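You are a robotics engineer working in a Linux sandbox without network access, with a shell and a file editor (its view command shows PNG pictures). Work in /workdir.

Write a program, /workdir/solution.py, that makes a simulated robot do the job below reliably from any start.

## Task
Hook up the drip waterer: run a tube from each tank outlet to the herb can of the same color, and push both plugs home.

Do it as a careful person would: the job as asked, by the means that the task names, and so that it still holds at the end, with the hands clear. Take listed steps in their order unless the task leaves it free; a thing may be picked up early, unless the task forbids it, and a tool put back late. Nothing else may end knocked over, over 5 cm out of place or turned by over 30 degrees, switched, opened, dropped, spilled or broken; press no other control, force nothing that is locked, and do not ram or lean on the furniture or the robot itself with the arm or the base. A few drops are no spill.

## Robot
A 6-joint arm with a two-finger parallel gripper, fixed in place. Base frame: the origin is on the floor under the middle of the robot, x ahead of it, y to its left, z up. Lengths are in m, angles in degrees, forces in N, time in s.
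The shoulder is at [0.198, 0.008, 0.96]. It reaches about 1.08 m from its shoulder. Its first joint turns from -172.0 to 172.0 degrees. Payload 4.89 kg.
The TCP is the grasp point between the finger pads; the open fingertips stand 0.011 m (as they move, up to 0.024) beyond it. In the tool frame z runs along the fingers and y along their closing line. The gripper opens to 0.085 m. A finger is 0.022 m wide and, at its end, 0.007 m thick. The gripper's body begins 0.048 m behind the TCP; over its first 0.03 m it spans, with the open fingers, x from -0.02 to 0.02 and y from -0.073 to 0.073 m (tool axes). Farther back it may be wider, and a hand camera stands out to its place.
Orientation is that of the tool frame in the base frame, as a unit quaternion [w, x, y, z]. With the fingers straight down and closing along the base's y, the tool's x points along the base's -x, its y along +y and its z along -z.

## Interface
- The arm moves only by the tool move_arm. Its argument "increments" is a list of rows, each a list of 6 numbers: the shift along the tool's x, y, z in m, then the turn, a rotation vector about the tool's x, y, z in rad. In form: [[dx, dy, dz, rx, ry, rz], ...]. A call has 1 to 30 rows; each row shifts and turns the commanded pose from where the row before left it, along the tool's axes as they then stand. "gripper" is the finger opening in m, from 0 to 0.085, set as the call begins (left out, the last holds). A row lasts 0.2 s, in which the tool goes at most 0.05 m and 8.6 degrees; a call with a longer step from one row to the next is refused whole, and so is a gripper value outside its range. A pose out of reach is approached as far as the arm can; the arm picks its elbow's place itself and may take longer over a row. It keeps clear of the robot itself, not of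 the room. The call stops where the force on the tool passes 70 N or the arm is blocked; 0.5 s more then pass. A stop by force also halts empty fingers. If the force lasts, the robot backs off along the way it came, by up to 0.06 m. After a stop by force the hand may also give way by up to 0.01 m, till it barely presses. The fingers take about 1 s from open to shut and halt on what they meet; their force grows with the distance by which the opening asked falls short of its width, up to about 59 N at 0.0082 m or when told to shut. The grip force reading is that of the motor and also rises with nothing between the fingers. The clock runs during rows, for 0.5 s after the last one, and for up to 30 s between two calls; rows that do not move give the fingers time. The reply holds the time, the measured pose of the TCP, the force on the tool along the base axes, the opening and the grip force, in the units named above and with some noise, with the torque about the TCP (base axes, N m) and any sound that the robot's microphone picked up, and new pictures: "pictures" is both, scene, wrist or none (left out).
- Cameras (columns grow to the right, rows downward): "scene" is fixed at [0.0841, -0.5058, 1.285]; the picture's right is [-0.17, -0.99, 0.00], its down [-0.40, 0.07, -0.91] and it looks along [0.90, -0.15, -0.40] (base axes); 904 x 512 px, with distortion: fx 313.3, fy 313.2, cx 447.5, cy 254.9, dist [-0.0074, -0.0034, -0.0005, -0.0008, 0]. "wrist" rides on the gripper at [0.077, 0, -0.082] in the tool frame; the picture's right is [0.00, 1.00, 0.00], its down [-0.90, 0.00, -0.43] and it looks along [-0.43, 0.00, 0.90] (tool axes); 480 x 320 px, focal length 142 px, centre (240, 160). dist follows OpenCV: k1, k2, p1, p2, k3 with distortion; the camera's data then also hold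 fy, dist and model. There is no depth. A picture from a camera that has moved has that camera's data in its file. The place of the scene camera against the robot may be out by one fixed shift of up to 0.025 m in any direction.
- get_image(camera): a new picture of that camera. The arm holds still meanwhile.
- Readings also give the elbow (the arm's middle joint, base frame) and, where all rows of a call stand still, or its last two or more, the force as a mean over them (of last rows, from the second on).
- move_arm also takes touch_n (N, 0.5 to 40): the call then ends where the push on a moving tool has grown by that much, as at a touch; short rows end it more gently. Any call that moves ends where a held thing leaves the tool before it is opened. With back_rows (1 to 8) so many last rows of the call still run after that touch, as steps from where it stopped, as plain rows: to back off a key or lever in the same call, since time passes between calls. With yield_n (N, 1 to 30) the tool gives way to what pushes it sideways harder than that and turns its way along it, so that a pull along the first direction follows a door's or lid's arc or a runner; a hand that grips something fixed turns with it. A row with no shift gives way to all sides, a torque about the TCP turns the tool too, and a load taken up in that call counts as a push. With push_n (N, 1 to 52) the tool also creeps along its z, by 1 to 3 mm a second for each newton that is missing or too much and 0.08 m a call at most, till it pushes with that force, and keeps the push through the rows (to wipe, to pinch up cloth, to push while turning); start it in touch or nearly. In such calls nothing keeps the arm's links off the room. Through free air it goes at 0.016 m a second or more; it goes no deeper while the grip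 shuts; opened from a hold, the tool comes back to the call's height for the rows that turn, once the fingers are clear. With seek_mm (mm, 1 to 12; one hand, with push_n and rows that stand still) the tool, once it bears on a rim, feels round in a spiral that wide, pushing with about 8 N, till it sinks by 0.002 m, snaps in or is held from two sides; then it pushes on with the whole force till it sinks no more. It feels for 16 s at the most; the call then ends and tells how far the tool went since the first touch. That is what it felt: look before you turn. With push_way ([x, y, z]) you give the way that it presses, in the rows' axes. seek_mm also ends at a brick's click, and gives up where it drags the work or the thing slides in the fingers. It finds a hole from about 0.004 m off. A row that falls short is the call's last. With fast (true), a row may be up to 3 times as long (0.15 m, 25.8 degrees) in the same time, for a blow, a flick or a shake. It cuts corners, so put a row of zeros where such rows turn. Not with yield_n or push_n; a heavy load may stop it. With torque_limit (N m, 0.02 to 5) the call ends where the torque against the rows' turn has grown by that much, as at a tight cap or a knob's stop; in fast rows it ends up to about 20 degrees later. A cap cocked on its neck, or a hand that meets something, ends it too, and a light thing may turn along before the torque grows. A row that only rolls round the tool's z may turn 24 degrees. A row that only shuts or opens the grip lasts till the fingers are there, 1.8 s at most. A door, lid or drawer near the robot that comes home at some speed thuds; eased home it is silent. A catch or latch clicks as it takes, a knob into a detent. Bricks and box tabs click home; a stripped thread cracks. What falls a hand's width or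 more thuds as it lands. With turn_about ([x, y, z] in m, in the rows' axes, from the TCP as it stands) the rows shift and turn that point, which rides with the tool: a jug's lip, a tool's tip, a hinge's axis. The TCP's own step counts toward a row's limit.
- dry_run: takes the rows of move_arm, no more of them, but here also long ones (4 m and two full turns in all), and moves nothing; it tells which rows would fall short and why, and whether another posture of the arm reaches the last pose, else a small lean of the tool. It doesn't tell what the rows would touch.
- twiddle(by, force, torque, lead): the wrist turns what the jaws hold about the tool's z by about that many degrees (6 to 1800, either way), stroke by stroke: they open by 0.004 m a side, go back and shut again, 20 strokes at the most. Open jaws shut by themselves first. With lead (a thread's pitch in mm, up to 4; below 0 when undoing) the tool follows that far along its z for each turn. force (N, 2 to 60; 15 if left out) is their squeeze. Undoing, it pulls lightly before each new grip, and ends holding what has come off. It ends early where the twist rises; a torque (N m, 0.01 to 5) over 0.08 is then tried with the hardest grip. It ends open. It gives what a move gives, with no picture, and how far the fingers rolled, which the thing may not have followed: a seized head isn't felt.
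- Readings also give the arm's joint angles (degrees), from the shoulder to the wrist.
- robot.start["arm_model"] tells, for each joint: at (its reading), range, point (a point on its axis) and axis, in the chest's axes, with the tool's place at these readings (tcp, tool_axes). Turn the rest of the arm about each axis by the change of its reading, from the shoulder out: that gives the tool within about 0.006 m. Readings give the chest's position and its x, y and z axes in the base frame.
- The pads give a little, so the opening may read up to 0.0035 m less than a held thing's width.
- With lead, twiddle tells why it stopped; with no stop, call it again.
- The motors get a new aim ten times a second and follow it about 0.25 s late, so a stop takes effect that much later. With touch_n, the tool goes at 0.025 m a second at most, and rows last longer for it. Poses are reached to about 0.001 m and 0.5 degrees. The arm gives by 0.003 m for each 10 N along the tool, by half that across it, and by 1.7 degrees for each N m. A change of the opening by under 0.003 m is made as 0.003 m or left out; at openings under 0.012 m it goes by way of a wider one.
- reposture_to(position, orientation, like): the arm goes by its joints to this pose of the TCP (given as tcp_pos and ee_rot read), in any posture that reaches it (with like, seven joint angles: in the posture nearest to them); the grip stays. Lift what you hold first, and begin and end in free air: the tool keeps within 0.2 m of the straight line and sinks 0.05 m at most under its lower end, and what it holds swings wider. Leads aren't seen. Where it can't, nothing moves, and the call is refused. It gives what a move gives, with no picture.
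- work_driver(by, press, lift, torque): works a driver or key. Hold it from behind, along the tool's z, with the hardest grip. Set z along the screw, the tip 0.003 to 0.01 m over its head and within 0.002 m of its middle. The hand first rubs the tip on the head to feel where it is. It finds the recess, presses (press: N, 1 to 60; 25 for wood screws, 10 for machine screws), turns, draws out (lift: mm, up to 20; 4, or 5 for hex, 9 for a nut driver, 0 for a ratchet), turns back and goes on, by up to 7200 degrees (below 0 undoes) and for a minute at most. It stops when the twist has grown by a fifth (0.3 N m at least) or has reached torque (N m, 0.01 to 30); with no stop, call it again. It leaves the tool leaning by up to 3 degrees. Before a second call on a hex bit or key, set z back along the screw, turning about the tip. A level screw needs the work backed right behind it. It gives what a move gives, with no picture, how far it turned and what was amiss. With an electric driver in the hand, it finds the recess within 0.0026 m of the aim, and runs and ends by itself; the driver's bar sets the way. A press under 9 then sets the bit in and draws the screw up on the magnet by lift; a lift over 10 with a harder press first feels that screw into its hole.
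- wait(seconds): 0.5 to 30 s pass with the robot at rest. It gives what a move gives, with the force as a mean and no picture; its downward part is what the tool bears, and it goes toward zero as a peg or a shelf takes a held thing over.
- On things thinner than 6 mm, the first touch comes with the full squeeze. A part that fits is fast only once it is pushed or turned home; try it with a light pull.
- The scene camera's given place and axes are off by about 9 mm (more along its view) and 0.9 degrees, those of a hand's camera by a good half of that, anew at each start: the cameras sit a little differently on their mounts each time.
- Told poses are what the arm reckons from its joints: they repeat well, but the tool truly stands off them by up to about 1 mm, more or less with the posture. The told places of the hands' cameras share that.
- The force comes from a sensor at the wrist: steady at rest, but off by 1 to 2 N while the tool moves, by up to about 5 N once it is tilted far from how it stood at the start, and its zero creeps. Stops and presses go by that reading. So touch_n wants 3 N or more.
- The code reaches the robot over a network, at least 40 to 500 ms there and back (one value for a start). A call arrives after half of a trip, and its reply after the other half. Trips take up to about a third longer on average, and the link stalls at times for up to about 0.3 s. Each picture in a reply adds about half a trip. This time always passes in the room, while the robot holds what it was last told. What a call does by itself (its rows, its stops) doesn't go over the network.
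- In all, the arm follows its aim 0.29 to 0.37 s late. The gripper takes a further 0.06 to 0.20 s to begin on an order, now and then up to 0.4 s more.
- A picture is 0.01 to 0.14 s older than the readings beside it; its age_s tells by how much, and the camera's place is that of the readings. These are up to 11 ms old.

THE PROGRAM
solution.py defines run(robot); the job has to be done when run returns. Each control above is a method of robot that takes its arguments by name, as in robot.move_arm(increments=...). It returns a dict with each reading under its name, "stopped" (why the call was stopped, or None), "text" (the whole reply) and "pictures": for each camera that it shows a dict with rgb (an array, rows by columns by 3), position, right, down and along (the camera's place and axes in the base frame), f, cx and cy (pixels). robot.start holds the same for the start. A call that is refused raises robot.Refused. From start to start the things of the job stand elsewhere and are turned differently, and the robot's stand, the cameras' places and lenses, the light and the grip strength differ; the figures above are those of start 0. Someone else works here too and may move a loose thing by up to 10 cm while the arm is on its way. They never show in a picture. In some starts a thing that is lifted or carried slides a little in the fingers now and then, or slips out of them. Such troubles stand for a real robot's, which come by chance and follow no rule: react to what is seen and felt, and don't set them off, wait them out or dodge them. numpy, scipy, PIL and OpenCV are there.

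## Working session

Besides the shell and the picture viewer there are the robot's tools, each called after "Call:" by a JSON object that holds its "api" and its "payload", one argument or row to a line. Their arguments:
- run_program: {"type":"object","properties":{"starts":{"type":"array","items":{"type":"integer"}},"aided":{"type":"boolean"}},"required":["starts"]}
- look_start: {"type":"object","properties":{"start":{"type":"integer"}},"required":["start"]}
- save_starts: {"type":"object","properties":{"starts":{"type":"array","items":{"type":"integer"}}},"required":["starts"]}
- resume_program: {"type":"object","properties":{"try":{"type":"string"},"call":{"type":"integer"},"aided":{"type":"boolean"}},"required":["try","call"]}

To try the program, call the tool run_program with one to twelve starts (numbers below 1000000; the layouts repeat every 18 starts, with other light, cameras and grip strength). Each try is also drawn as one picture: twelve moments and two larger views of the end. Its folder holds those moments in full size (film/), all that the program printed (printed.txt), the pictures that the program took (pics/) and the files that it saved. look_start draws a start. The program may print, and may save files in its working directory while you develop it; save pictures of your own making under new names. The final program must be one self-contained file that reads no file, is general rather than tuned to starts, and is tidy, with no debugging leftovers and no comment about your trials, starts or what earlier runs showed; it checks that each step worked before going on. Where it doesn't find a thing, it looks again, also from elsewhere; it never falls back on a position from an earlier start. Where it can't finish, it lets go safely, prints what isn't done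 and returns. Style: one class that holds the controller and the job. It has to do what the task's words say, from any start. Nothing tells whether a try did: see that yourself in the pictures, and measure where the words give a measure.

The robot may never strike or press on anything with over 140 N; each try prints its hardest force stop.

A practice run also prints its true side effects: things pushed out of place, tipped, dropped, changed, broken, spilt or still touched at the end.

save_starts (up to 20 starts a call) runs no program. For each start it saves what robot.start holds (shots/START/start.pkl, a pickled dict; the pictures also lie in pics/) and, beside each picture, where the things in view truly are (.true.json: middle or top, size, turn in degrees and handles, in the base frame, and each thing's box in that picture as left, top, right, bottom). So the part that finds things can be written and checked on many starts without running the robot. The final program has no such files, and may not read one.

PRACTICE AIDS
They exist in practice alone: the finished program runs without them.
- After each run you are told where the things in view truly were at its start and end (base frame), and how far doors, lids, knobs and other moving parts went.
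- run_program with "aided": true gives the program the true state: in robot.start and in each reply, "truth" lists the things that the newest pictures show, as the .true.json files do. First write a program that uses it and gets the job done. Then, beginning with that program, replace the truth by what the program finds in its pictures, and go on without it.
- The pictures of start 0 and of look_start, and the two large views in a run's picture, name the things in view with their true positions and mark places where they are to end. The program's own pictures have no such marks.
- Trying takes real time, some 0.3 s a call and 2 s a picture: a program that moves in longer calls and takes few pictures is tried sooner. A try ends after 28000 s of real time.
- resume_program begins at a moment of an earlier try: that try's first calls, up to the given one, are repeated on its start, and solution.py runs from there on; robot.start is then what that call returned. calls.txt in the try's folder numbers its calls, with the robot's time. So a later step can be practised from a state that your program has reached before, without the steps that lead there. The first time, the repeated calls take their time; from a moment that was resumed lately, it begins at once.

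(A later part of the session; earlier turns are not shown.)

View /workdir/tmp/sheet0.png

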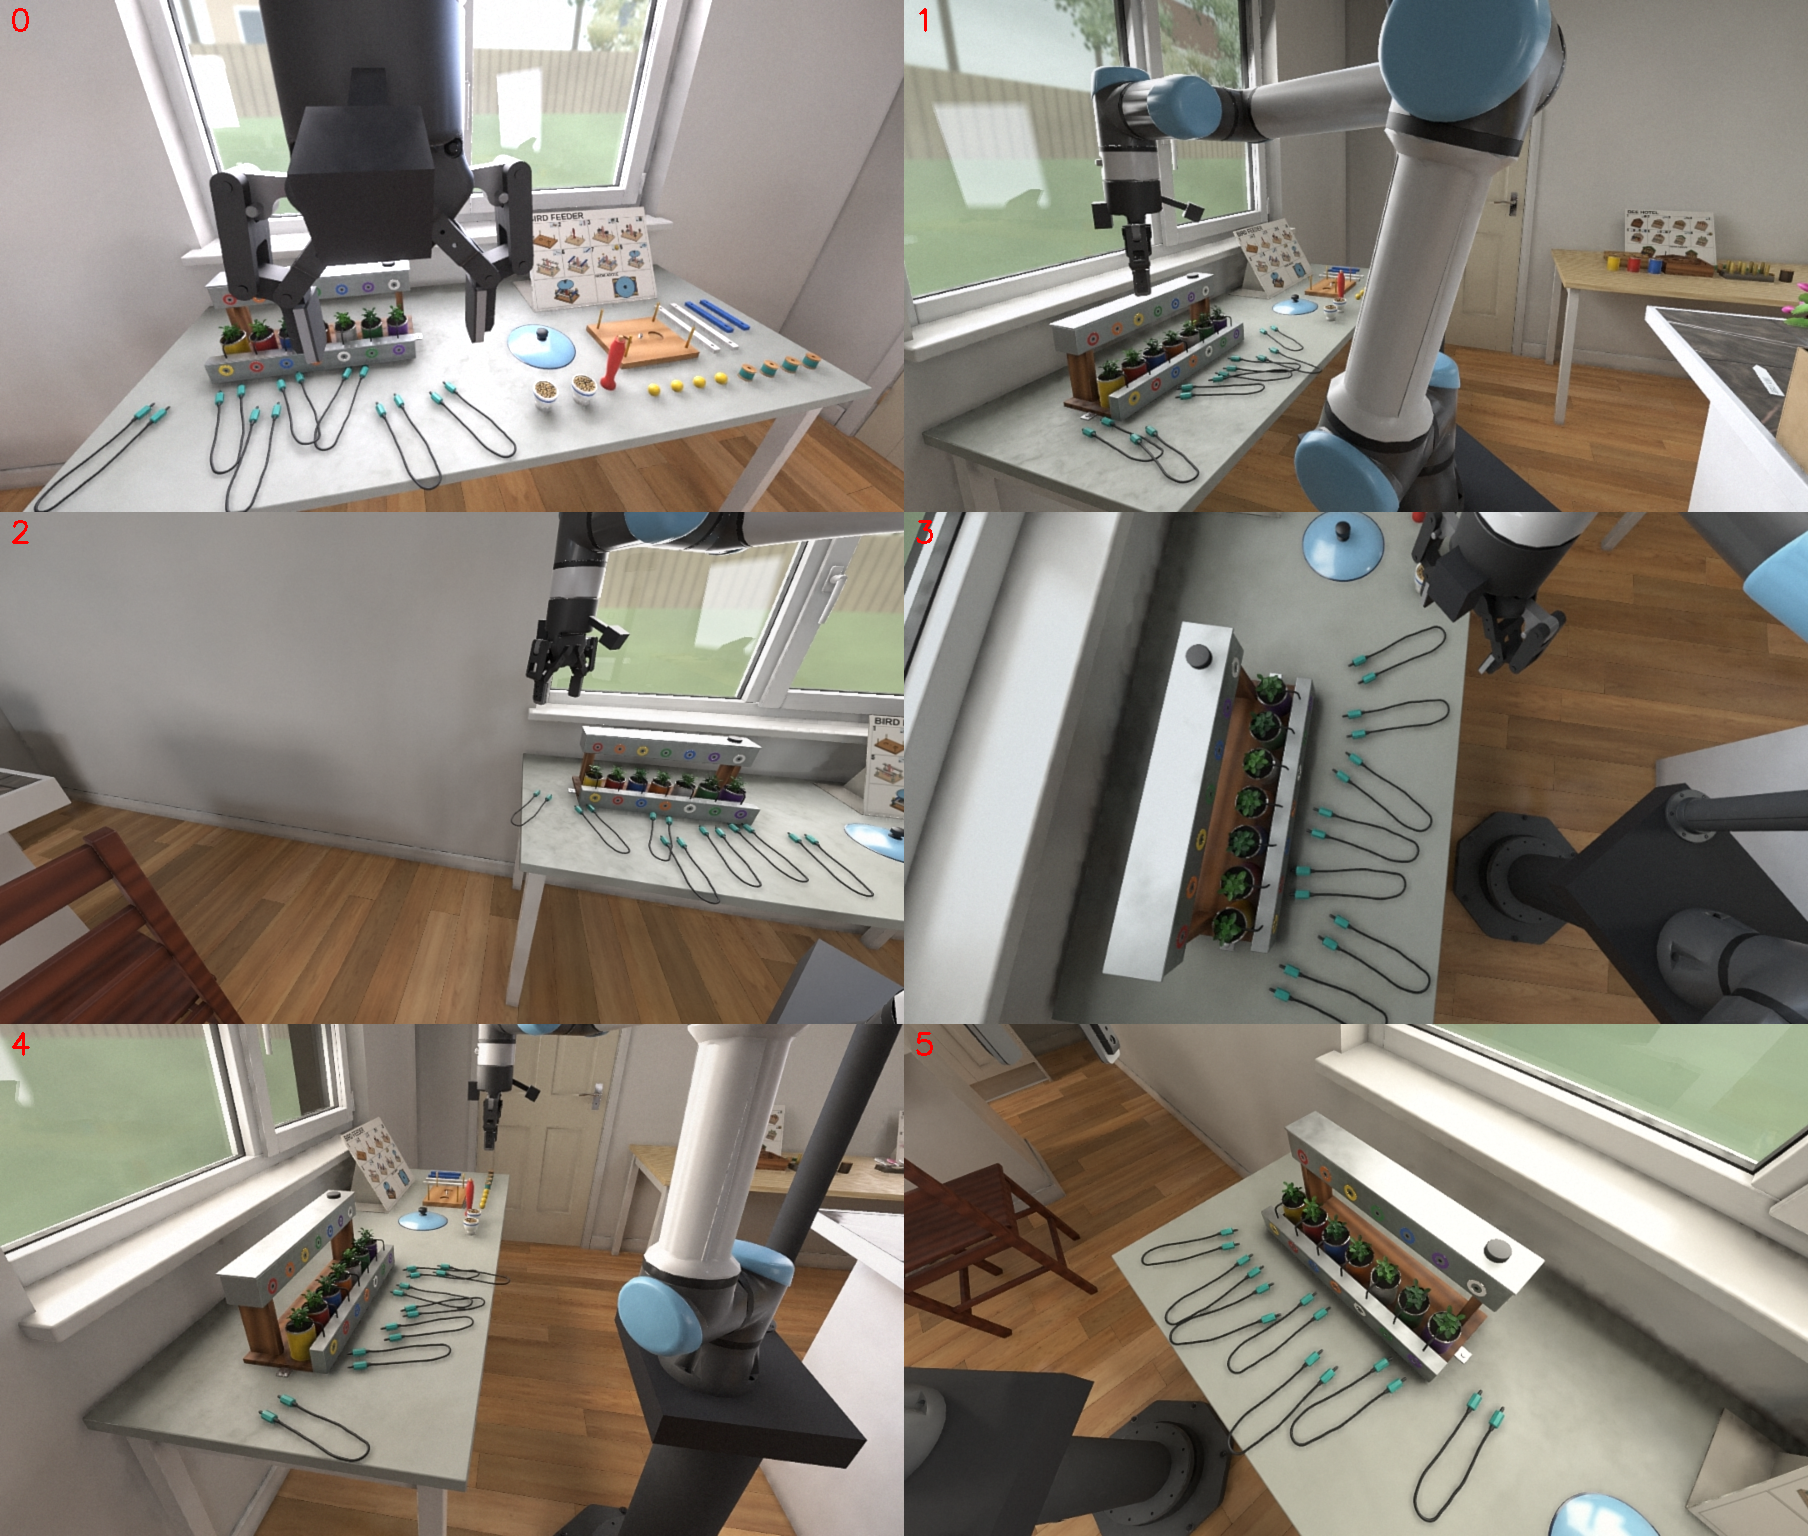

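View /workdir/tmp/sheet1.png

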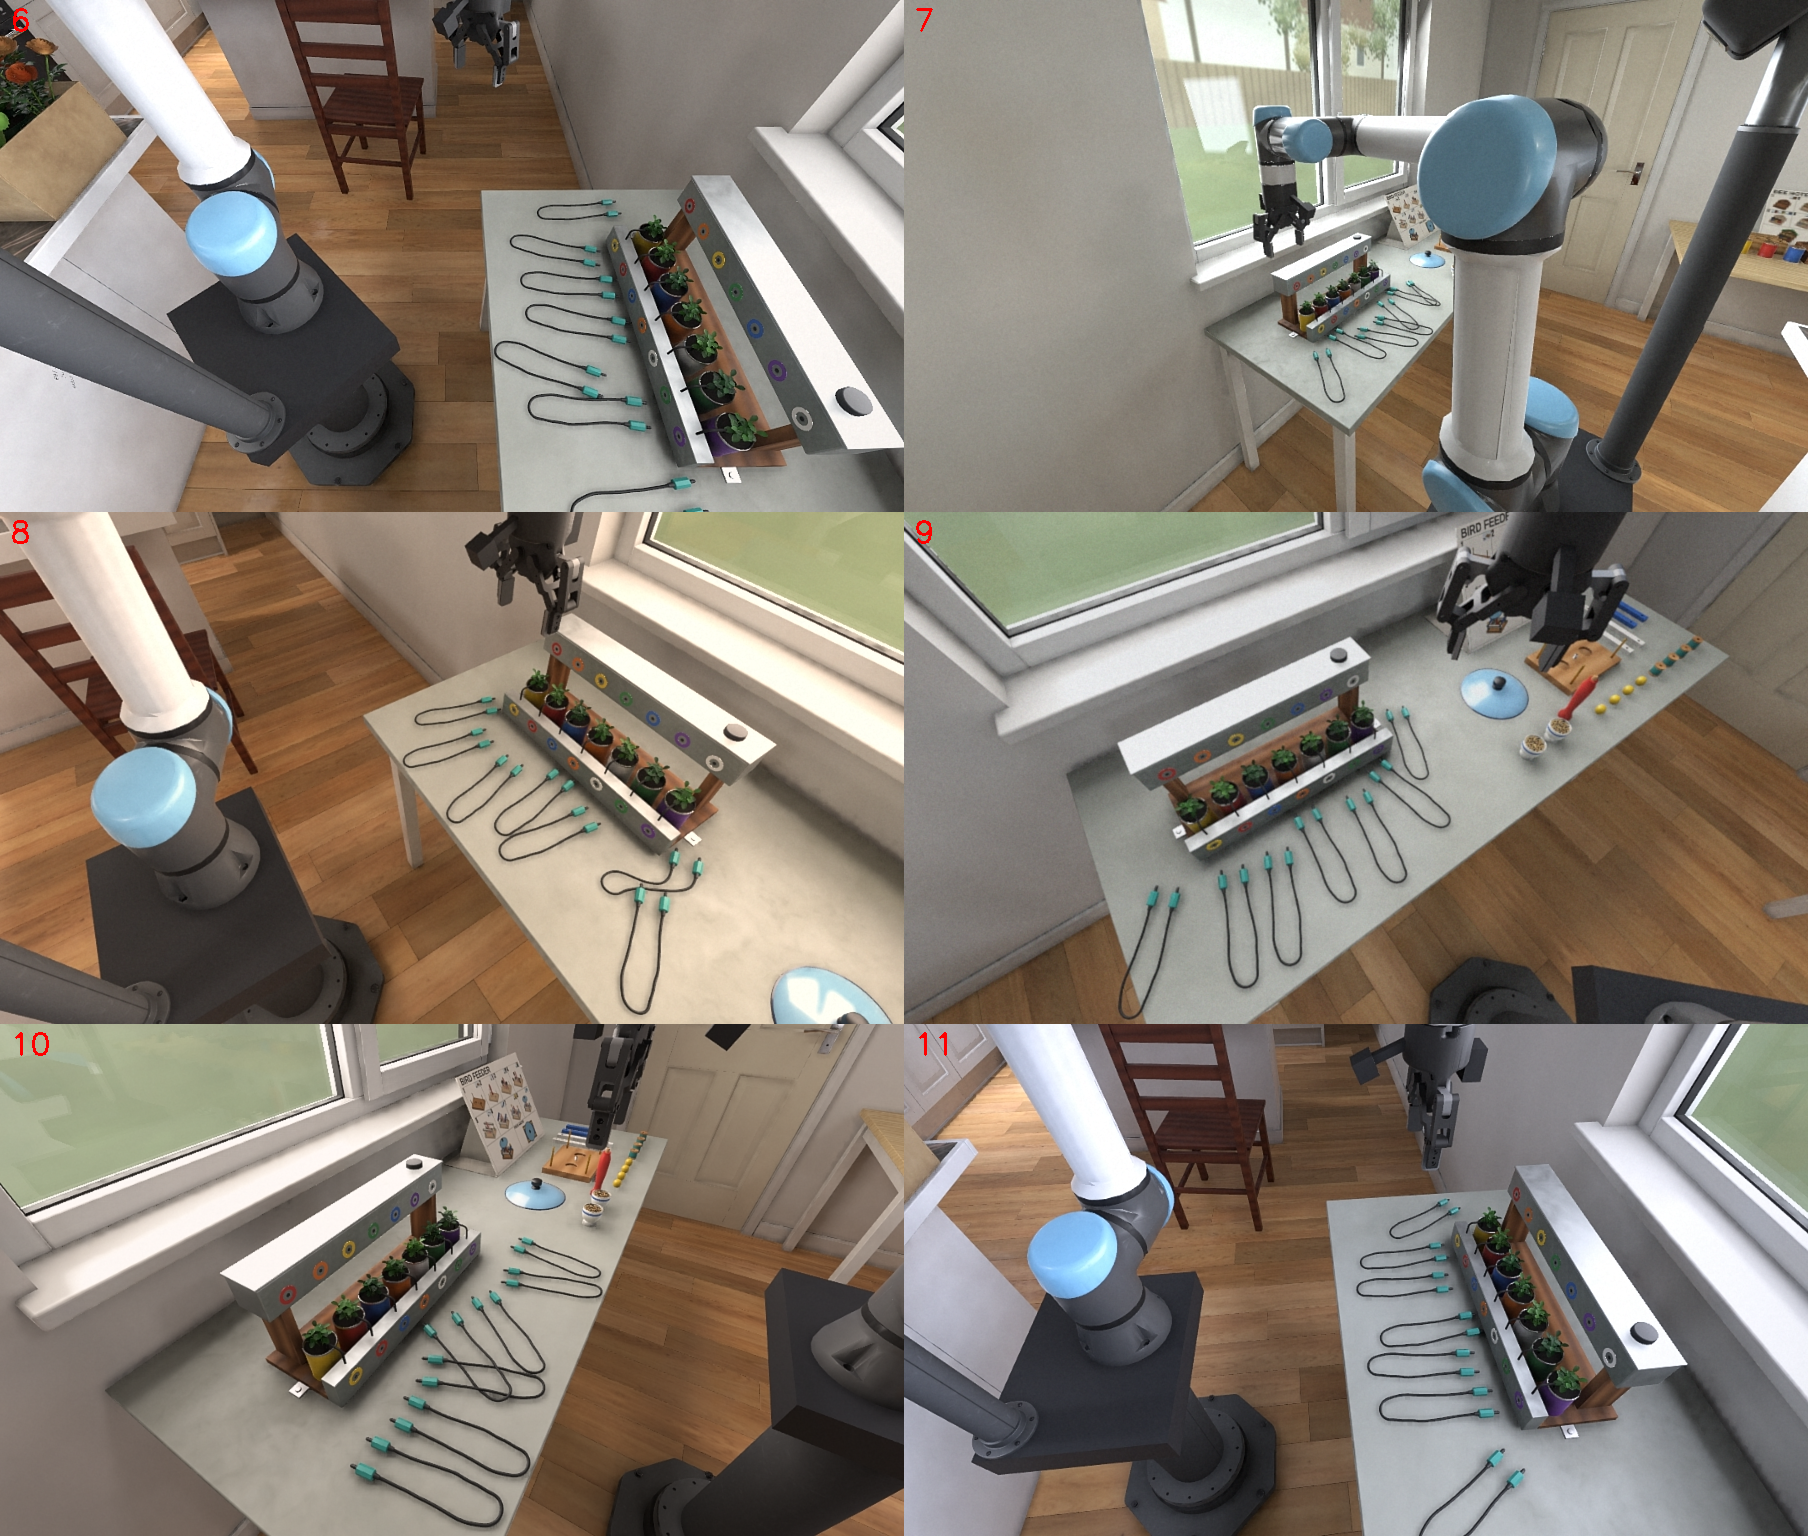

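View /workdir/tmp/sheet2.png

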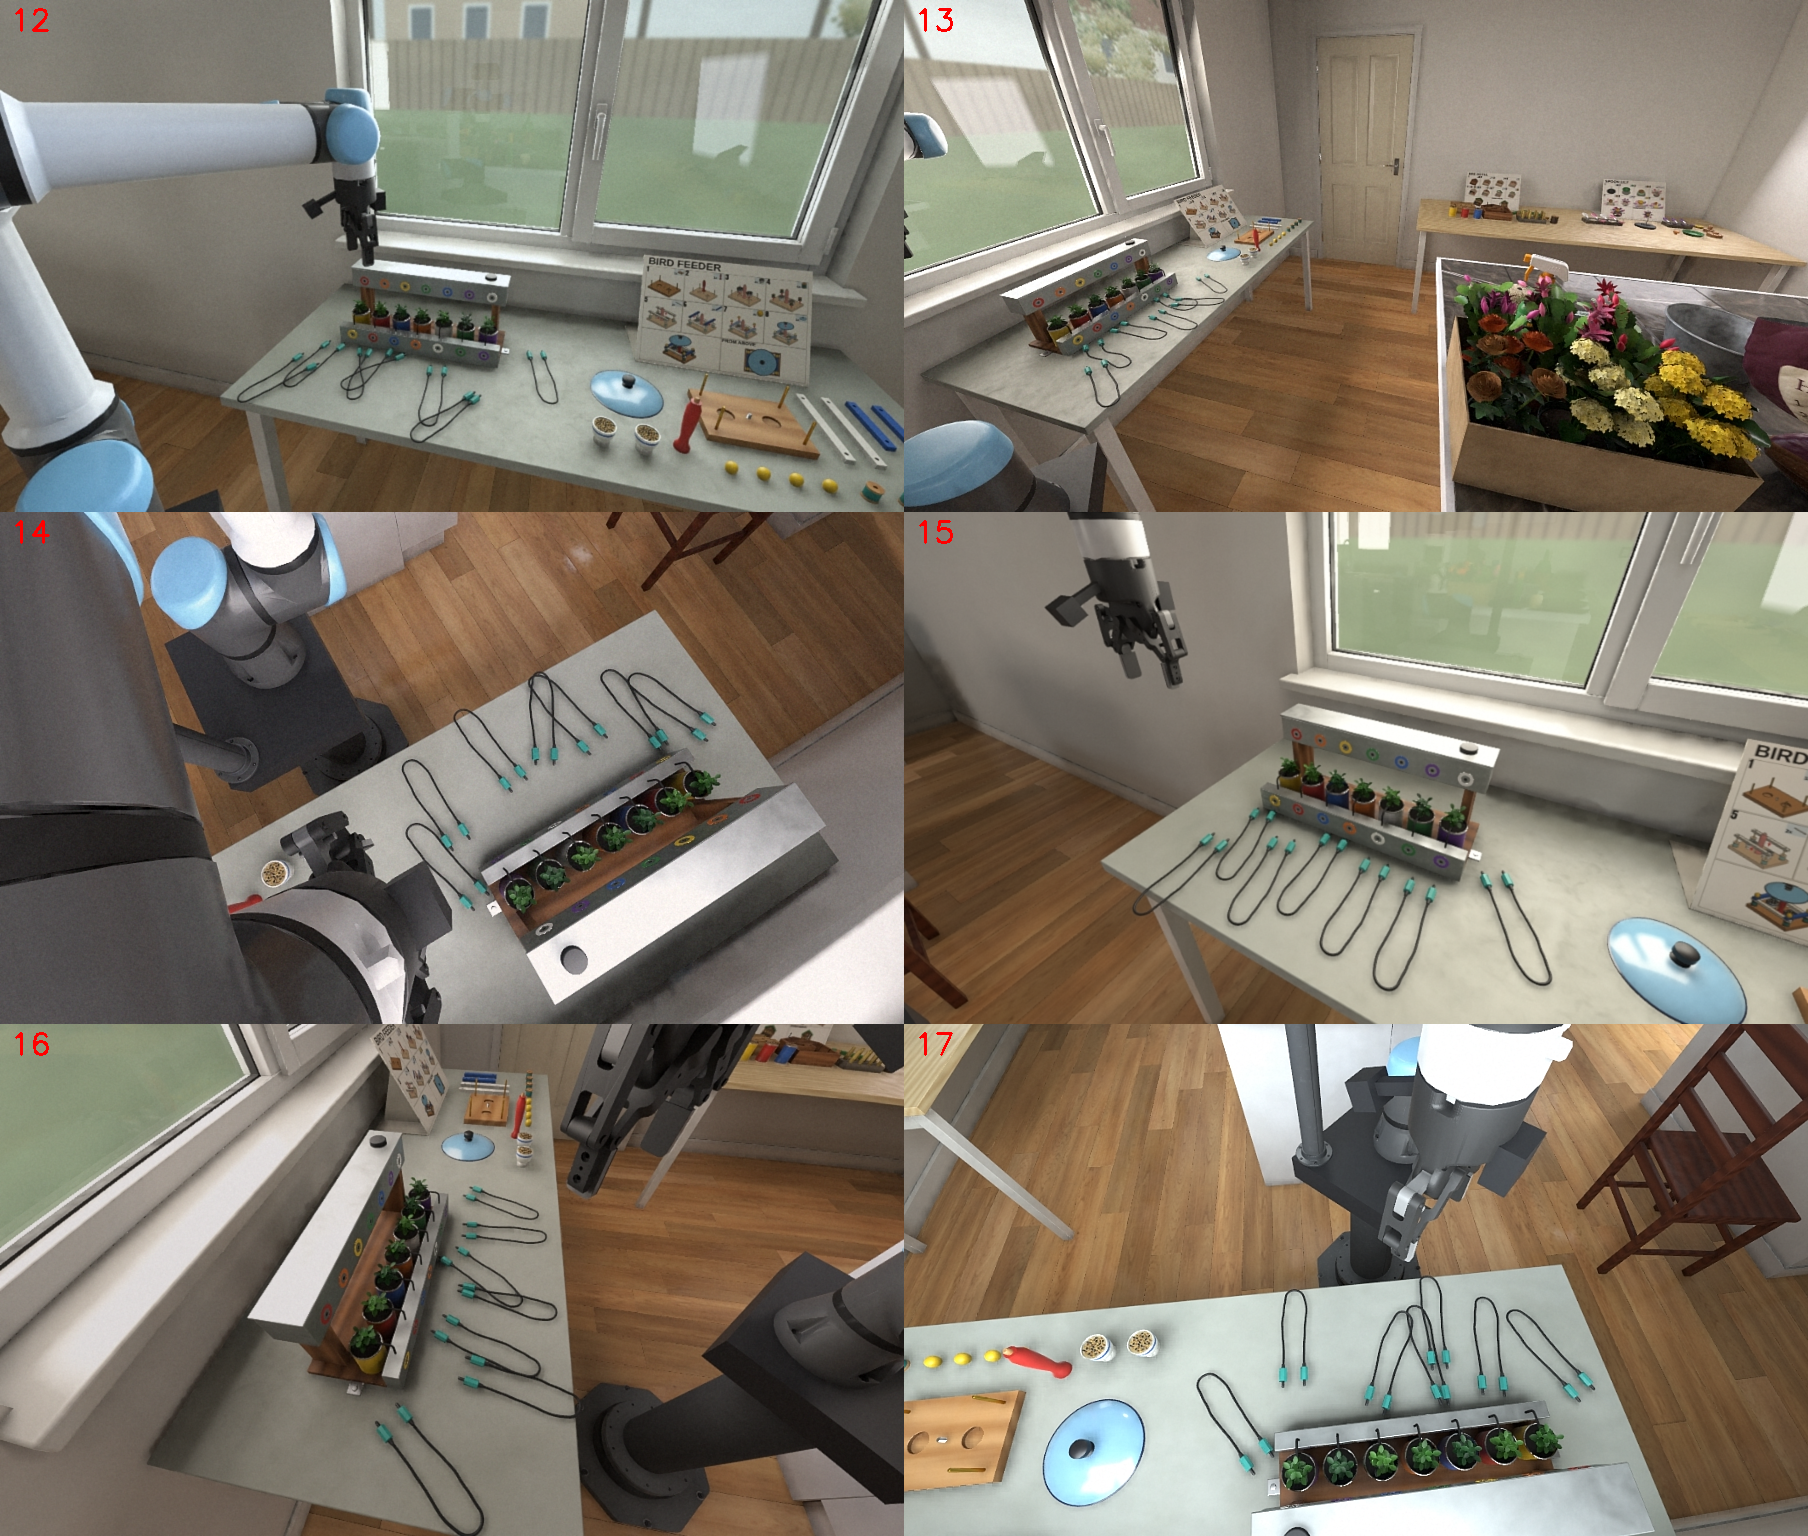

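```bash
cd /workdir; cat > tmp/z.py <<'E'
import pickle, numpy as np, cv2
def ld(s): return pickle.load(open(f'shots/{s}/start.pkl','rb'))['pictures']['scene']['rgb'][:,:,::-1]
a=cv2.resize(ld(10)[110:500,200:620],None,fx=2.2,fy=2.2,interpolation=cv2.INTER_CUBIC)
b=cv2.resize(ld(6)[122:512,484:904],None,fx=2.2,fy=2.2,interpolation=cv2.INTER_CUBIC)
cv2.imwrite('tmp/z.png',np.hstack([a,b]))
E
python3 tmp/z.py; python3 -c "
import json
for s in (3,6,11):
  t=json.load(open(f'/workdir/shots/{s}/pics/000_scene.true.json'))['things']; print(len(t),[x['name'] for x in t])
"; which gcc g++ cc clang; python3 -m pip list 2>/dev/null
```

```text
16 ['drip tube', 'tube plug', 'tube plug', 'drip tube', 'tube plug', 'tube plug', 'drip tube', 'tube plug', 'tube plug', 'drip tube', 'tube plug', 'tube plug', 'drip tube', 'tube plug', 'tube plug', 'drip tube']
16 ['drip tube', 'tube plug', 'tube plug', 'drip tube', 'tube plug', 'tube plug', 'drip tube', 'tube plug', 'tube plug', 'drip tube', 'tube plug', 'tube plug', 'drip tube', 'tube plug', 'tube plug', 'drip tube']
16 ['drip tube', 'tube plug', 'tube plug', 'drip tube', 'tube plug', 'tube plug', 'drip tube', 'tube plug', 'tube plug', 'drip tube', 'tube plug', 'tube plug', 'drip tube', 'tube plug', 'tube plug', 'drip tube']which: no gcc in (/usr/local/sbin:/usr/local/bin:/usr/sbin:/usr/bin:/sbin:/bin)
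which: no g++ in (/usr/local/sbin:/usr/local/bin:/usr/sbin:/usr/bin:/sbin:/bin)
which: no cc in (/usr/local/sbin:/usr/local/bin:/usr/sbin:/usr/bin:/sbin:/bin)
which: no clang in (/usr/local/sbin:/usr/local/bin:/usr/sbin:/usr/bin:/sbin:/bin)
```

View /workdir/tmp/z.png

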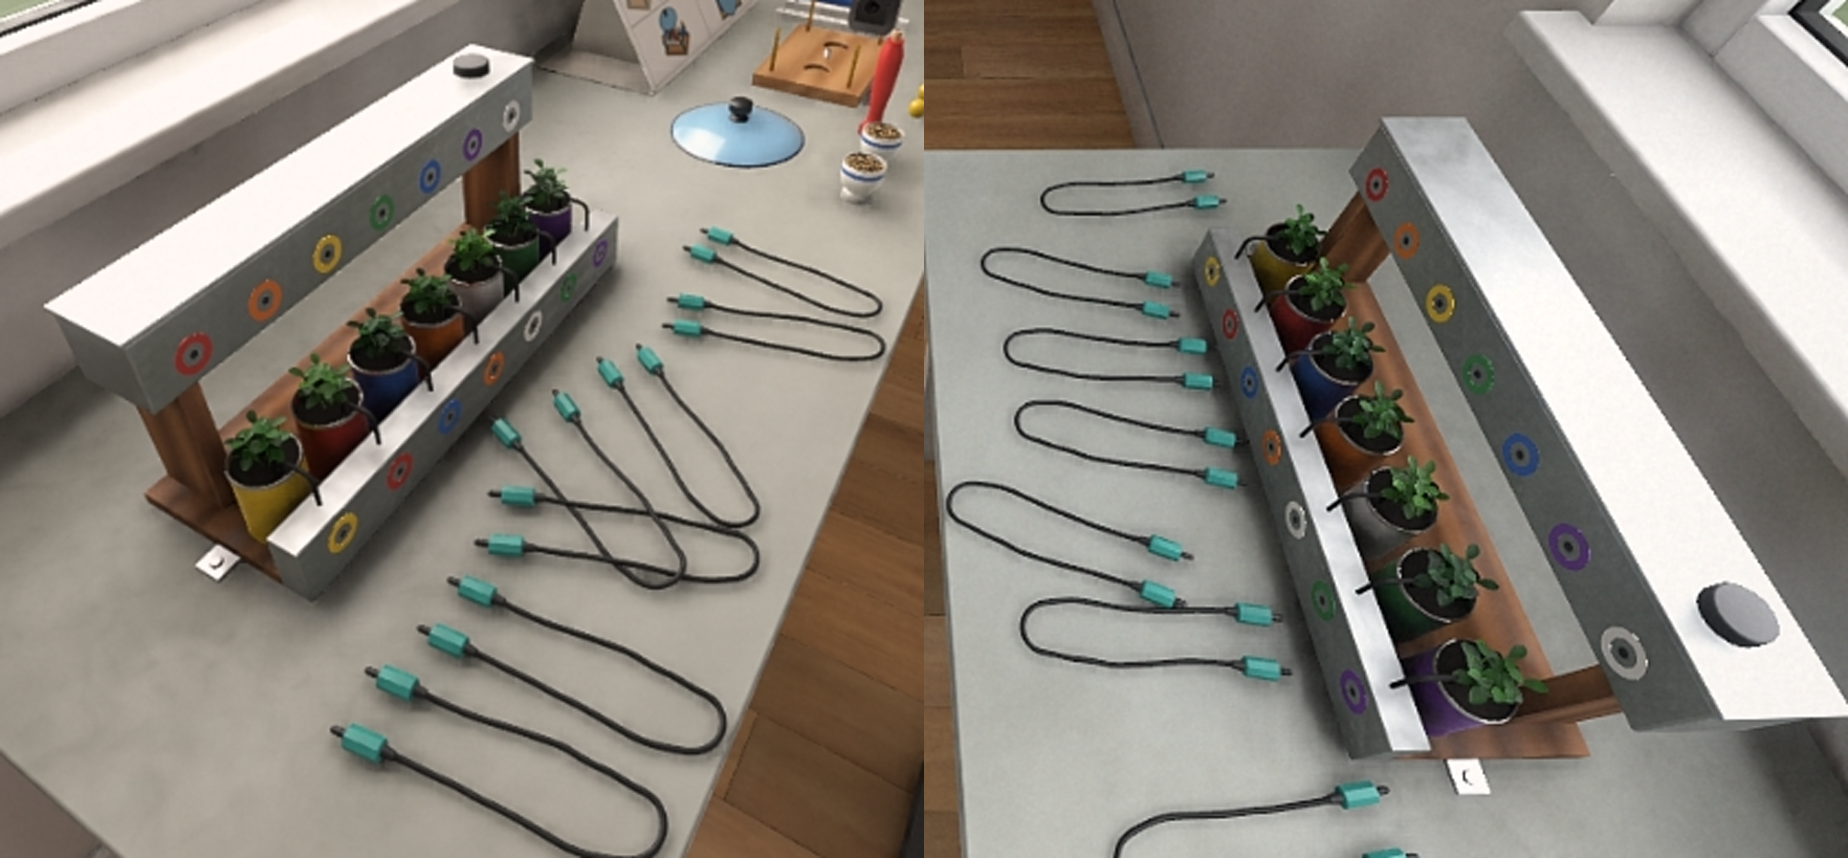

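```bash
cd /workdir; mkdir -p dev; cat > dev/base.py <<'E'
import pickle, json, os, sys, time
import numpy as np, cv2
from scipy.spatial.transform import Rotation as Rot
UP=np.array([0,0,1.])
def tool_R(yaw,tilt):
    f=np.array([np.cos(yaw),np.sin(yaw),0.]); z=f*np.sin(tilt)-UP*np.cos(tilt); y=np.cross(UP,f)
    return np.column_stack([np.cross(y,z),y,z])
class Dev:
    def __init__(s,robot):
        s.robot=robot; s.take(robot.start); s.n=0
    def take(s,r):
        s.r=r; s.p=np.array(r['tcp_pos']); q=r['ee_rot']; s.R=Rot.from_quat([q[1],q[2],q[3],q[0]]).as_matrix(); return r
    def rows(s,p,R,step=0.04,turn=8):
        rv=Rot.from_matrix(s.R.T@R).as_rotvec(); d=np.asarray(p)-s.p
        n=max(1,int(np.ceil(max(np.linalg.norm(d)/step,np.degrees(np.linalg.norm(rv))/turn))))
        return [list(map(float,np.r_[(s.R@Rot.from_rotvec(rv*i/n).as_matrix()).T@d/n,rv/n])) for i in range(n)]
    def go(s,p,R,step=0.04,pics=None,tag='',**kw):
        rows=s.rows(p,R,step)
        while len(rows)>29:
            s.take(s.robot.move_arm(increments=rows[:29],**kw)); rows=rows[29:]
        if pics: kw['pictures']=pics; rows=rows+[[0]*6]
        t=time.time()
        r=s.take(s.robot.move_arm(increments=rows,**kw))
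        print(tag,'clock',r['clock'],'err',np.round((s.p-p)*1e3,1),np.round(np.degrees(Rot.from_matrix(R.T@s.R).as_rotvec()),2),'F',r['force'],'gap',r['finger_gap'],r['grasp_force'],r['stopped'],'real %.1f'%(time.time()-t))
        if pics: s.save(r,tag)
        return r
    def save(s,r,tag):
        pickle.dump(r,open(f'r{s.n:02d}_{tag}.pkl','wb')); s.n+=1
E
cat > dev/e1.py <<'E'
def run(robot):
    d=Dev(robot)
    print(os.getcwd(), os.path.exists('/workdir/dev/base.py'), [m for m in dir(robot) if not m.startswith('_')])
    rad=np.radians
    d.go([0.62,0.12,1.10],tool_R(0,0),pics='both',tag='a',gripper=0.085)
    print(d.r['text']); print(d.r.keys()); print(json.dumps(d.r.get('truth'))[:1500])
    d.go([0.62,0.12,0.95],tool_R(0,0),pics='wrist',tag='b')
    d.go([0.62,0.25,0.92],tool_R(0,rad(20)),pics='wrist',tag='c')
    d.go([0.62,0.0,0.92],tool_R(0,rad(20)),pics='wrist',tag='d')
    d.go([0.66,0.12,0.85],tool_R(0,rad(20)),pics='both',tag='e')
    d.go([0.66,0.12,0.85],tool_R(0,rad(0)),pics='both',tag='f',gripper=0.03)
    d.go([0.68,0.12,0.80],tool_R(0,rad(0)),pics='both',tag='g',gripper=0.03)
    d.go([0.68,0.12,0.95],tool_R(0,rad(0)),pics='wrist',tag='h',gripper=0.0)
    d.go([0.62,0.12,0.95],tool_R(0,rad(-25)),pics='wrist',tag='i',gripper=0.0)
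E
cat dev/base.py dev/e1.py > solution.py
```

```text
(no output)
```

Call:
{"api": "run_program", "payload": {
  "starts": [11],
  "aided": true
}}

```text
start 11: the program ran to its end; ended at 18 s after 9 calls; force stops 0; side effects: none; picture: runs/003_start11/film.png
truly, at the start (base frame, m): drip tube middle [0.659, 0.286, 0.743]; tube plug middle [0.743, 0.353, 0.747], turned -62.0 degrees; tube plug middle [0.762, 0.317, 0.747], turned -62.0 degrees; drip tube middle [0.583, 0.174, 0.743]; tube plug middle [0.687, 0.201, 0.747], turned -86.0 degrees; tube plug middle [0.69, 0.162, 0.747], turned -86.0 degrees; drip tube middle [0.566, 0.093, 0.743]; tube plug middle [0.672, 0.112, 0.747], turned -91.0 degrees; tube plug middle [0.671, 0.072, 0.747], turned -91.0 degrees; drip tube middle [0.597, -0.029, 0.743]; tube plug middle [0.701, 0.0, 0.747], turned -85.0 degrees; tube plug middle [0.704, -0.04, 0.747], turned -85.0 degrees; drip tube middle [0.565, -0.095, 0.743]; tube plug middle [0.671, -0.084, 0.747], turned -94.0 degrees; tube plug middle [0.668, -0.124, 0.747], turned -94.0 degrees; drip tube middle [0.574, -0.179, 0.743]
truly, at the end (base frame, m): drip tube middle [0.659, 0.286, 0.743]; tube plug middle [0.743, 0.353, 0.747], turned -62.0 degrees; tube plug middle [0.762, 0.317, 0.747], turned -62.0 degrees; drip tube middle [0.583, 0.174, 0.743]; tube plug middle [0.687, 0.201, 0.747], turned -86.0 degrees; tube plug middle [0.69, 0.162, 0.747], turned -86.0 degrees; drip tube middle [0.566, 0.093, 0.743]; tube plug middle [0.672, 0.112, 0.747], turned -91.0 degrees; tube plug middle [0.671, 0.072, 0.747], turned -91.0 degrees; drip tube middle [0.597, -0.029, 0.743]; tube plug middle [0.701, 0.0, 0.747], turned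 -85.0 degrees; tube plug middle [0.704, -0.04, 0.747], turned -85.0 degrees; drip tube middle [0.565, -0.095, 0.743]; tube plug middle [0.671, -0.084, 0.747], turned -94.0 degrees; tube plug middle [0.668, -0.124, 0.747], turned -94.0 degrees; drip tube middle [0.574, -0.179, 0.743]
text', 'clock', 'tcp_pos', 'ee_rot', 'force', 'moment', 'finger_gap', 'grasp_force', 'joint angles', 'elbow', "joints allow a turn about the tool's z of", 'chest position', 'chest axes', 'truth', 'pictures'])
[{"name": "drip tube", "centre": [0.659, 0.286, 0.743], "corners": [[0.725, 0.343, 0.747], [0.591, 0.265, 0.742], [0.604, 0.24, 0.742], [0.744, 0.307, 0.747]], "top_z": 0.747}, {"name": "tube plug", "centre": [0.743, 0.353, 0.747], "size": [0.015, 0.015, 0.044], "yaw": -62.0, "tilt": 90, "foot_top_z": [0.74, 0.755]}, {"name": "tube plug", "centre": [0.762, 0.317, 0.747], "size": [0.015, 0.015, 0.044], "yaw": -62.0, "tilt": 90, "foot_top_z": [0.74, 0.755]}, {"name": "drip tube", "centre": [0.583, 0.174, 0.743], "corners": [[0.666, 0.2, 0.747], [0.512, 0.182, 0.742], [0.514, 0.155, 0.742], [0.669, 0.16, 0.747]], "top_z": 0.747}, {"name": "tube plug", "centre": [0.687, 0.201, 0.747], "size": [0.015, 0.015, 0.044], "yaw": -86.0, "tilt": 90, "foot_top_z": [0.74, 0.755]}, {"name": "tube plug", "centre": [0.69, 0.162, 0.747], "size": [0.015, 0.015, 0.044], "yaw": -86.0, "tilt": 90, "foot_top_z": [0.74, 0.755]}, {"name": "drip tube", "centre": [0.566, 0.093, 0.743], "corners": [[0.496, 0.108, 0.742], [0.496, 0.08, 0.742], [0.65, 0.072, 0.747], [0.651, 0.112, 0.747]], "top_z": 0.747}, {"name": "tube plug", "centre": [0.672, 0.112, 0.747], "size": [0.015, 0.015, 0.044], "yaw": -91.0, "tilt": 90, "foot_top_z": [0.74, 0.755]}, {"name": "tube plug", "centre": [0.671, 0.072, 0.747], "size": [0.015, 0.015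, 0.044], "yaw": -91.0, "tilt": 90, "foot_top_z": [0.74, 0.755]}, {"name": "drip tube", "centre": [0.597, -0.029, 0.743], "corners": [[0.68, -0.002, 0.747], [0.526, -0.021, 0.742], [0.528, 
b clock 3.8 err [ 0.7 -0.1  0. ] [0. 0. 0.] F [0.2, 0.1, 0.5] gap 0.0851 0.0 None real 1.4
c clock 5.7 err [-0.4 -0.3  0.1] [0.25 0.08 0.07] F [0.3, -0.5, 0.6] gap 0.0851 0.1 None real 1.4
d clock 8.2 err [ 1.   0.2 -1.1] [-0.23 -0.15  0.04] F [0.5, -0.1, 0.6] gap 0.0851 0.1 None real 1.8
e clock 10.1 err [-0.1  0.1  0.4] [-0.11 -0.15  0.02] F [0.2, -0.4, 0.4] gap 0.0851 0.1 None real 1.9
f clock 11.9 err [-0.5 -0.5 -0.9] [ 0.    0.11 -0.11] F [0.3, 0.1, 0.2] gap 0.03 0.0 None real 1.6
g clock 13.5 err [0.4 0.  0.8] [ 0.    0.11 -0.11] F [-0.2, 0.0, 0.3] gap 0.03 0.0 None real 1.6
h clock 15.5 err [ 0.2 -0.1  0.1] [ 0.    0.   -0.11] F [-0.1, -0.1, 0.1] gap 0.0 58.6 None real 1.2
i clock 17.4 err [-0.3  0.1  0.1] [ 0.11 -0.04  0.02] F [-0.6, -0.3, 0.2] gap 0.0 58.1 None real 1.3
```

```bash
cd /workdir; ls runs/003_start11 runs/003_start11/*/; head -c 1500 runs/003_start11/printed.txt; cat runs/003_start11/calls.txt | cut -c1-200; cat > dev/view.py <<'E'
import sys, glob, cv2, numpy as np
def sheet(ims,out,cols=3,scale=1.0,labels=None):
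    o=[]
    for i,im in enumerate(ims):
        if isinstance(im,str): l=im.split('/')[-1][:-4]; im=cv2.imread(im)
        else: l=str(i)
        if labels: l=labels[i]
        im=cv2.resize(im,None,fx=scale,fy=scale,interpolation=cv2.INTER_CUBIC if scale>1 else cv2.INTER_AREA)
        cv2.putText(im,l,(4,14),0,0.5,(0,255,255),1); o.append(im)
    h=max(i.shape[0] for i in o); w=max(i.shape[1] for i in o)
    rows=(len(o)+cols-1)//cols; S=np.zeros((rows*h,cols*w,3),np.uint8)
    for i,im in enumerate(o): S[i//cols*h:i//cols*h+im.shape[0],i%cols*w:i%cols*w+im.shape[1]]=im
    cv2.imwrite(out,S)
if __name__=='__main__':
    sheet(sys.argv[3:],'/workdir/tmp/v.png',int(sys.argv[1]),float(sys.argv[2]))
E
python3 dev/view.py 3 1.3 $(ls runs/003_start11/pics/*wrist.png | tail -9)
```

```text
runs/003_start11:
calls.txt
film
film.png
pics
printed.txt
r00_a.pkl
r01_b.pkl
r02_c.pkl
r03_d.pkl
r04_e.pkl
r05_f.pkl
r06_g.pkl
r07_h.pkl
r08_i.pkl
solution.py

runs/003_start11/film/:
00_0s.png
01_2s.png
02_2s.png
03_8s.png
04_8s.png
05_10s.png
06_10s.png
07_12s.png
08_12s.png
09_13s.png
10_13s.png
11_18s.png

runs/003_start11/pics/:
000_scene.json
000_scene.png
000_wrist.json
000_wrist.png
001_scene.json
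001_scene.png
001_wrist.json
001_wrist.png
002_wrist.json
002_wrist.png
003_wrist.json
003_wrist.png
004_wrist.json
004_wrist.png
006_scene.json
006_scene.png
006_wrist.json
006_wrist.png
007_scene.json
007_scene.png
007_wrist.json
007_wrist.png
008_scene.json
008_scene.png
008_wrist.json
008_wrist.png
009_wrist.json
009_wrist.png
010_wrist.json
010_wrist.png
/workdir/runs/003_start11 True ['Refused', 'start']
a clock 1.8 err [-0.4  0.1  0.2] [0.   0.11 0.  ] F [-0.2, -0.4, 0.2] gap 0.0851 0.0 None real 1.8
clock: 1.8
tcp_pos: [0.6196, 0.1201, 1.1002]
ee_rot: [-0.001, 0.0, 1.0, 0.0]
force: [-0.2, -0.4, 0.2]
moment: [0.05, -0.02, 0.0]
finger_gap: 0.0851
grasp_force: 0.0
joint angles: [-1.4, 9.0, 0.0, 86.5, 95.5, 90.0, -1.5]
elbow: [0.1272, 0.0051, 1.3799]
joints allow a turn about the tool's z of: [170.0, -170.0]
chest position: [0.0001, -0.0, 0.9601]
chest axes: [[1.0, 0.0, 0.0], [0.0, 1.0, 0.0], [0.0, 0.0, 1.0]]
dict_keys(['stopped', 'text', 'clock', 'tcp_pos', 'ee_rot', 'force', 'moment', 'finger_gap', 'grasp_force', 'joint angles', 'elbow', "joints allow a turn about the tool's z of", 'chest position', 'chest axes', 'truth', 'pictures'])
[{"name": "drip tube", "centre": [0.659, 0.286, 0.743], "corners": [[0.725, 0.343, 0.747], [0.591, 0.265, 0.742], [0.604, 0.24, 0.742], [0.744, 0.307, 0.747]], "top_z": 0.747}, {"name": "tube plug", "centre": [0.743, 0.353, 0.747], "size": [0.015, 0.015, 0.044], "yaw": -62.0, "tilt": 90, "foot_top_z": [0.74, 0.755]}, {"name": "tube plug", "centre": [0.762, 0.317, 0.747], "size": [0.015, 0.015, 0.044], "yaw": -62.0, "tilt": 90, "foot_top_z": [0.74, 0.755]}, {"name": "drip tube", "centre": [0.583, 0.174, 0.743], "corners": [[0.666, 0.2, 0.747], [0.512, 0.182, 0.742], [0.514, 0.155, 0.742], [0.669, 0.16, 0.747]], "top_z": 0.747}, {"name":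 "tube plug", "centre": [0.687, 0.201, 0.747], "size": [0.011 1.8 s move_arm
2 3.8 s move_arm
3 5.7 s move_arm
4 8.2 s move_arm
5 10.1 s move_arm
6 11.9 s move_arm
7 13.5 s move_arm
8 15.5 s move_arm
9 17.4 s move_arm
```

View /workdir/tmp/v.png

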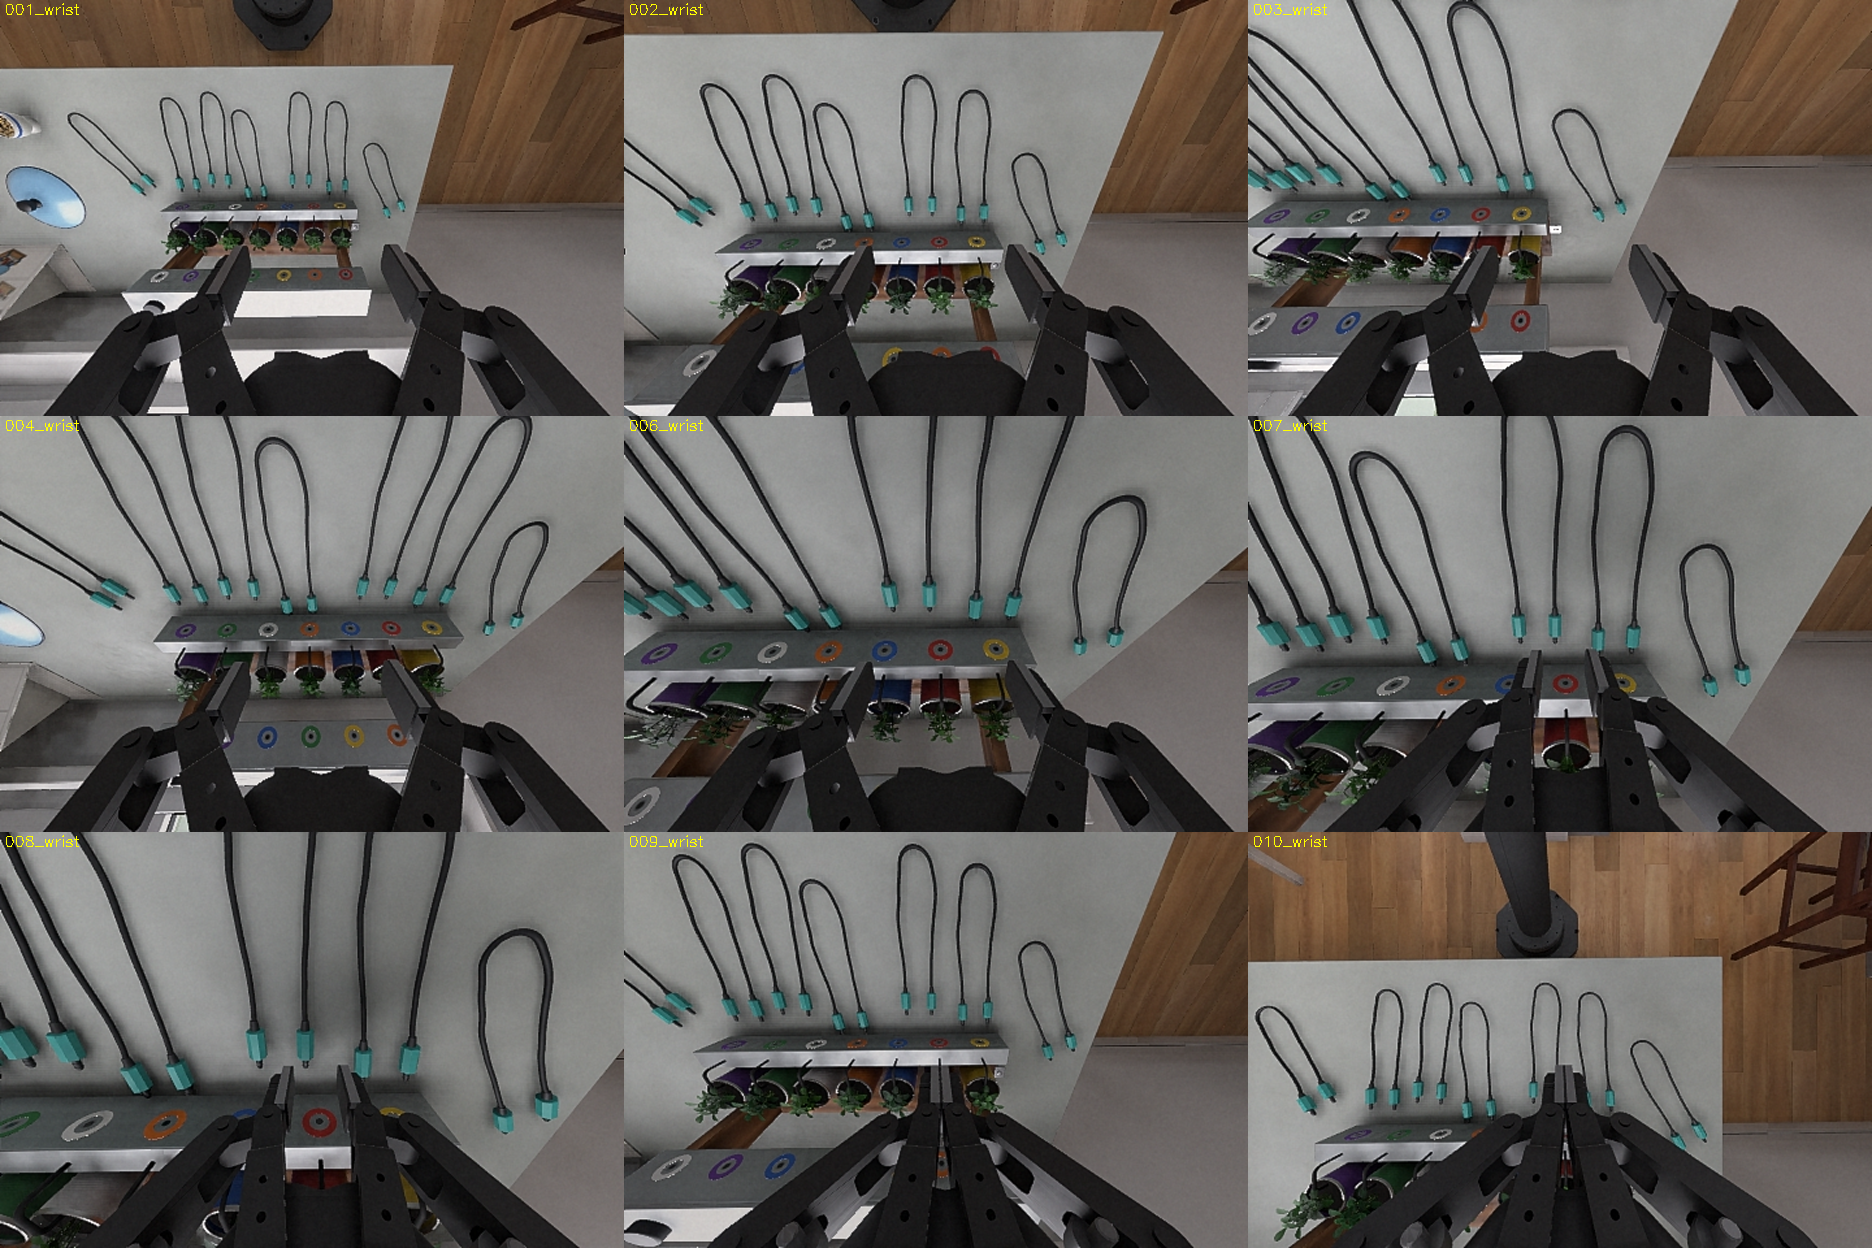

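```bash
cd /workdir; cat > dev/tri.py <<'E'
import pickle, glob, numpy as np, cv2
from scipy.optimize import least_squares
fs=sorted(glob.glob('runs/003_start11/r*.pkl')); rs=[pickle.load(open(f,'rb')) for f in fs]
def ray(c,u,v):
    d=c['along']+c['right']*(u-c['cx'])/c['f']+c['down']*(v-c['cy'])/c['f']; return c['position'],d/np.linalg.norm(d)
def tri(obs):
    A=np.zeros((3,3));b=np.zeros(3)
    for k,u,v in obs:
        i,j=k%3,k//3
        o,d=ray(rs[k]['pictures']['wrist'],(u-624*i+.5)/1.3-.5,(v-416*j+.5)/1.3-.5); M=np.eye(3)-np.outer(d,d);A+=M;b+=M@o
    return np.linalg.solve(A,b)
print('L yellow',tri([(1,977,241),(2,1521,214),(3,432,628),(4,996,650)]))
print('L red',tri([(1,939,242),(2,1481,214),(3,392,628),(4,940,650),(6,319,1121),(5,1565,684)]))
print('L orange',tri([(2,1399,215),(3,310,629),(4,829,651),(6,165,1124)]))
print('L purple',tri([(1,751,244),(2,1276,216),(3,185,631),(4,659,654)]))
print('U red',tri([(0,346,274),(2,1520,321),(1,990,353)]))
print('U blue',tri([(2,1348,323),(3,267,737),(7,780,1166)]))
print('U white',tri([(0,160,277),(2,1263,324),(4,642,804),(7,678,1168)]))
print('rail top front left',tri([(1,1001,249),(2,1549,225),(3,462,637),(7,1008,1049)]))
print('rail top back left',tri([(1,1001,263),(2,1547,236),(7,1007,1063)]))
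print('rail top front right',tri([(1,715,253),(3,154,641),(7,696,1052)]))
print('tank top front left',tri([(0,371,290),(2,1548,346)]))
a=cv2.imread('runs/003_start11/pics/008_scene.png'); b=cv2.imread('runs/003_start11/pics/006_scene.png')
cv2.imwrite('tmp/v.png',cv2.resize(np.hstack([a[0:420,380:800],b[0:420,380:800]]),None,fx=2,fy=2,interpolation=cv2.INTER_CUBIC))
E
python3 dev/tri.py
```

```text
L yellow [0.73144489 0.18819727 0.77381802]
L red [0.73229989 0.12502885 0.77324527]
L orange [ 0.73308544 -0.00235289  0.77445725]
L purple [ 0.73375268 -0.19386526  0.77686314]
U red [0.82772533 0.19060592 0.89610759]
U blue [ 0.83472129 -0.06613199  0.8980211 ]
U white [ 0.83655818 -0.19215197  0.89907561]
rail top front left [0.73790676 0.22923426 0.78700161]
rail top back left [0.7562935  0.22705513 0.79716165]
rail top front right [ 0.73912077 -0.23743779  0.79177787]
tank top front left [0.84049265 0.23302745 0.9267436 ]
```

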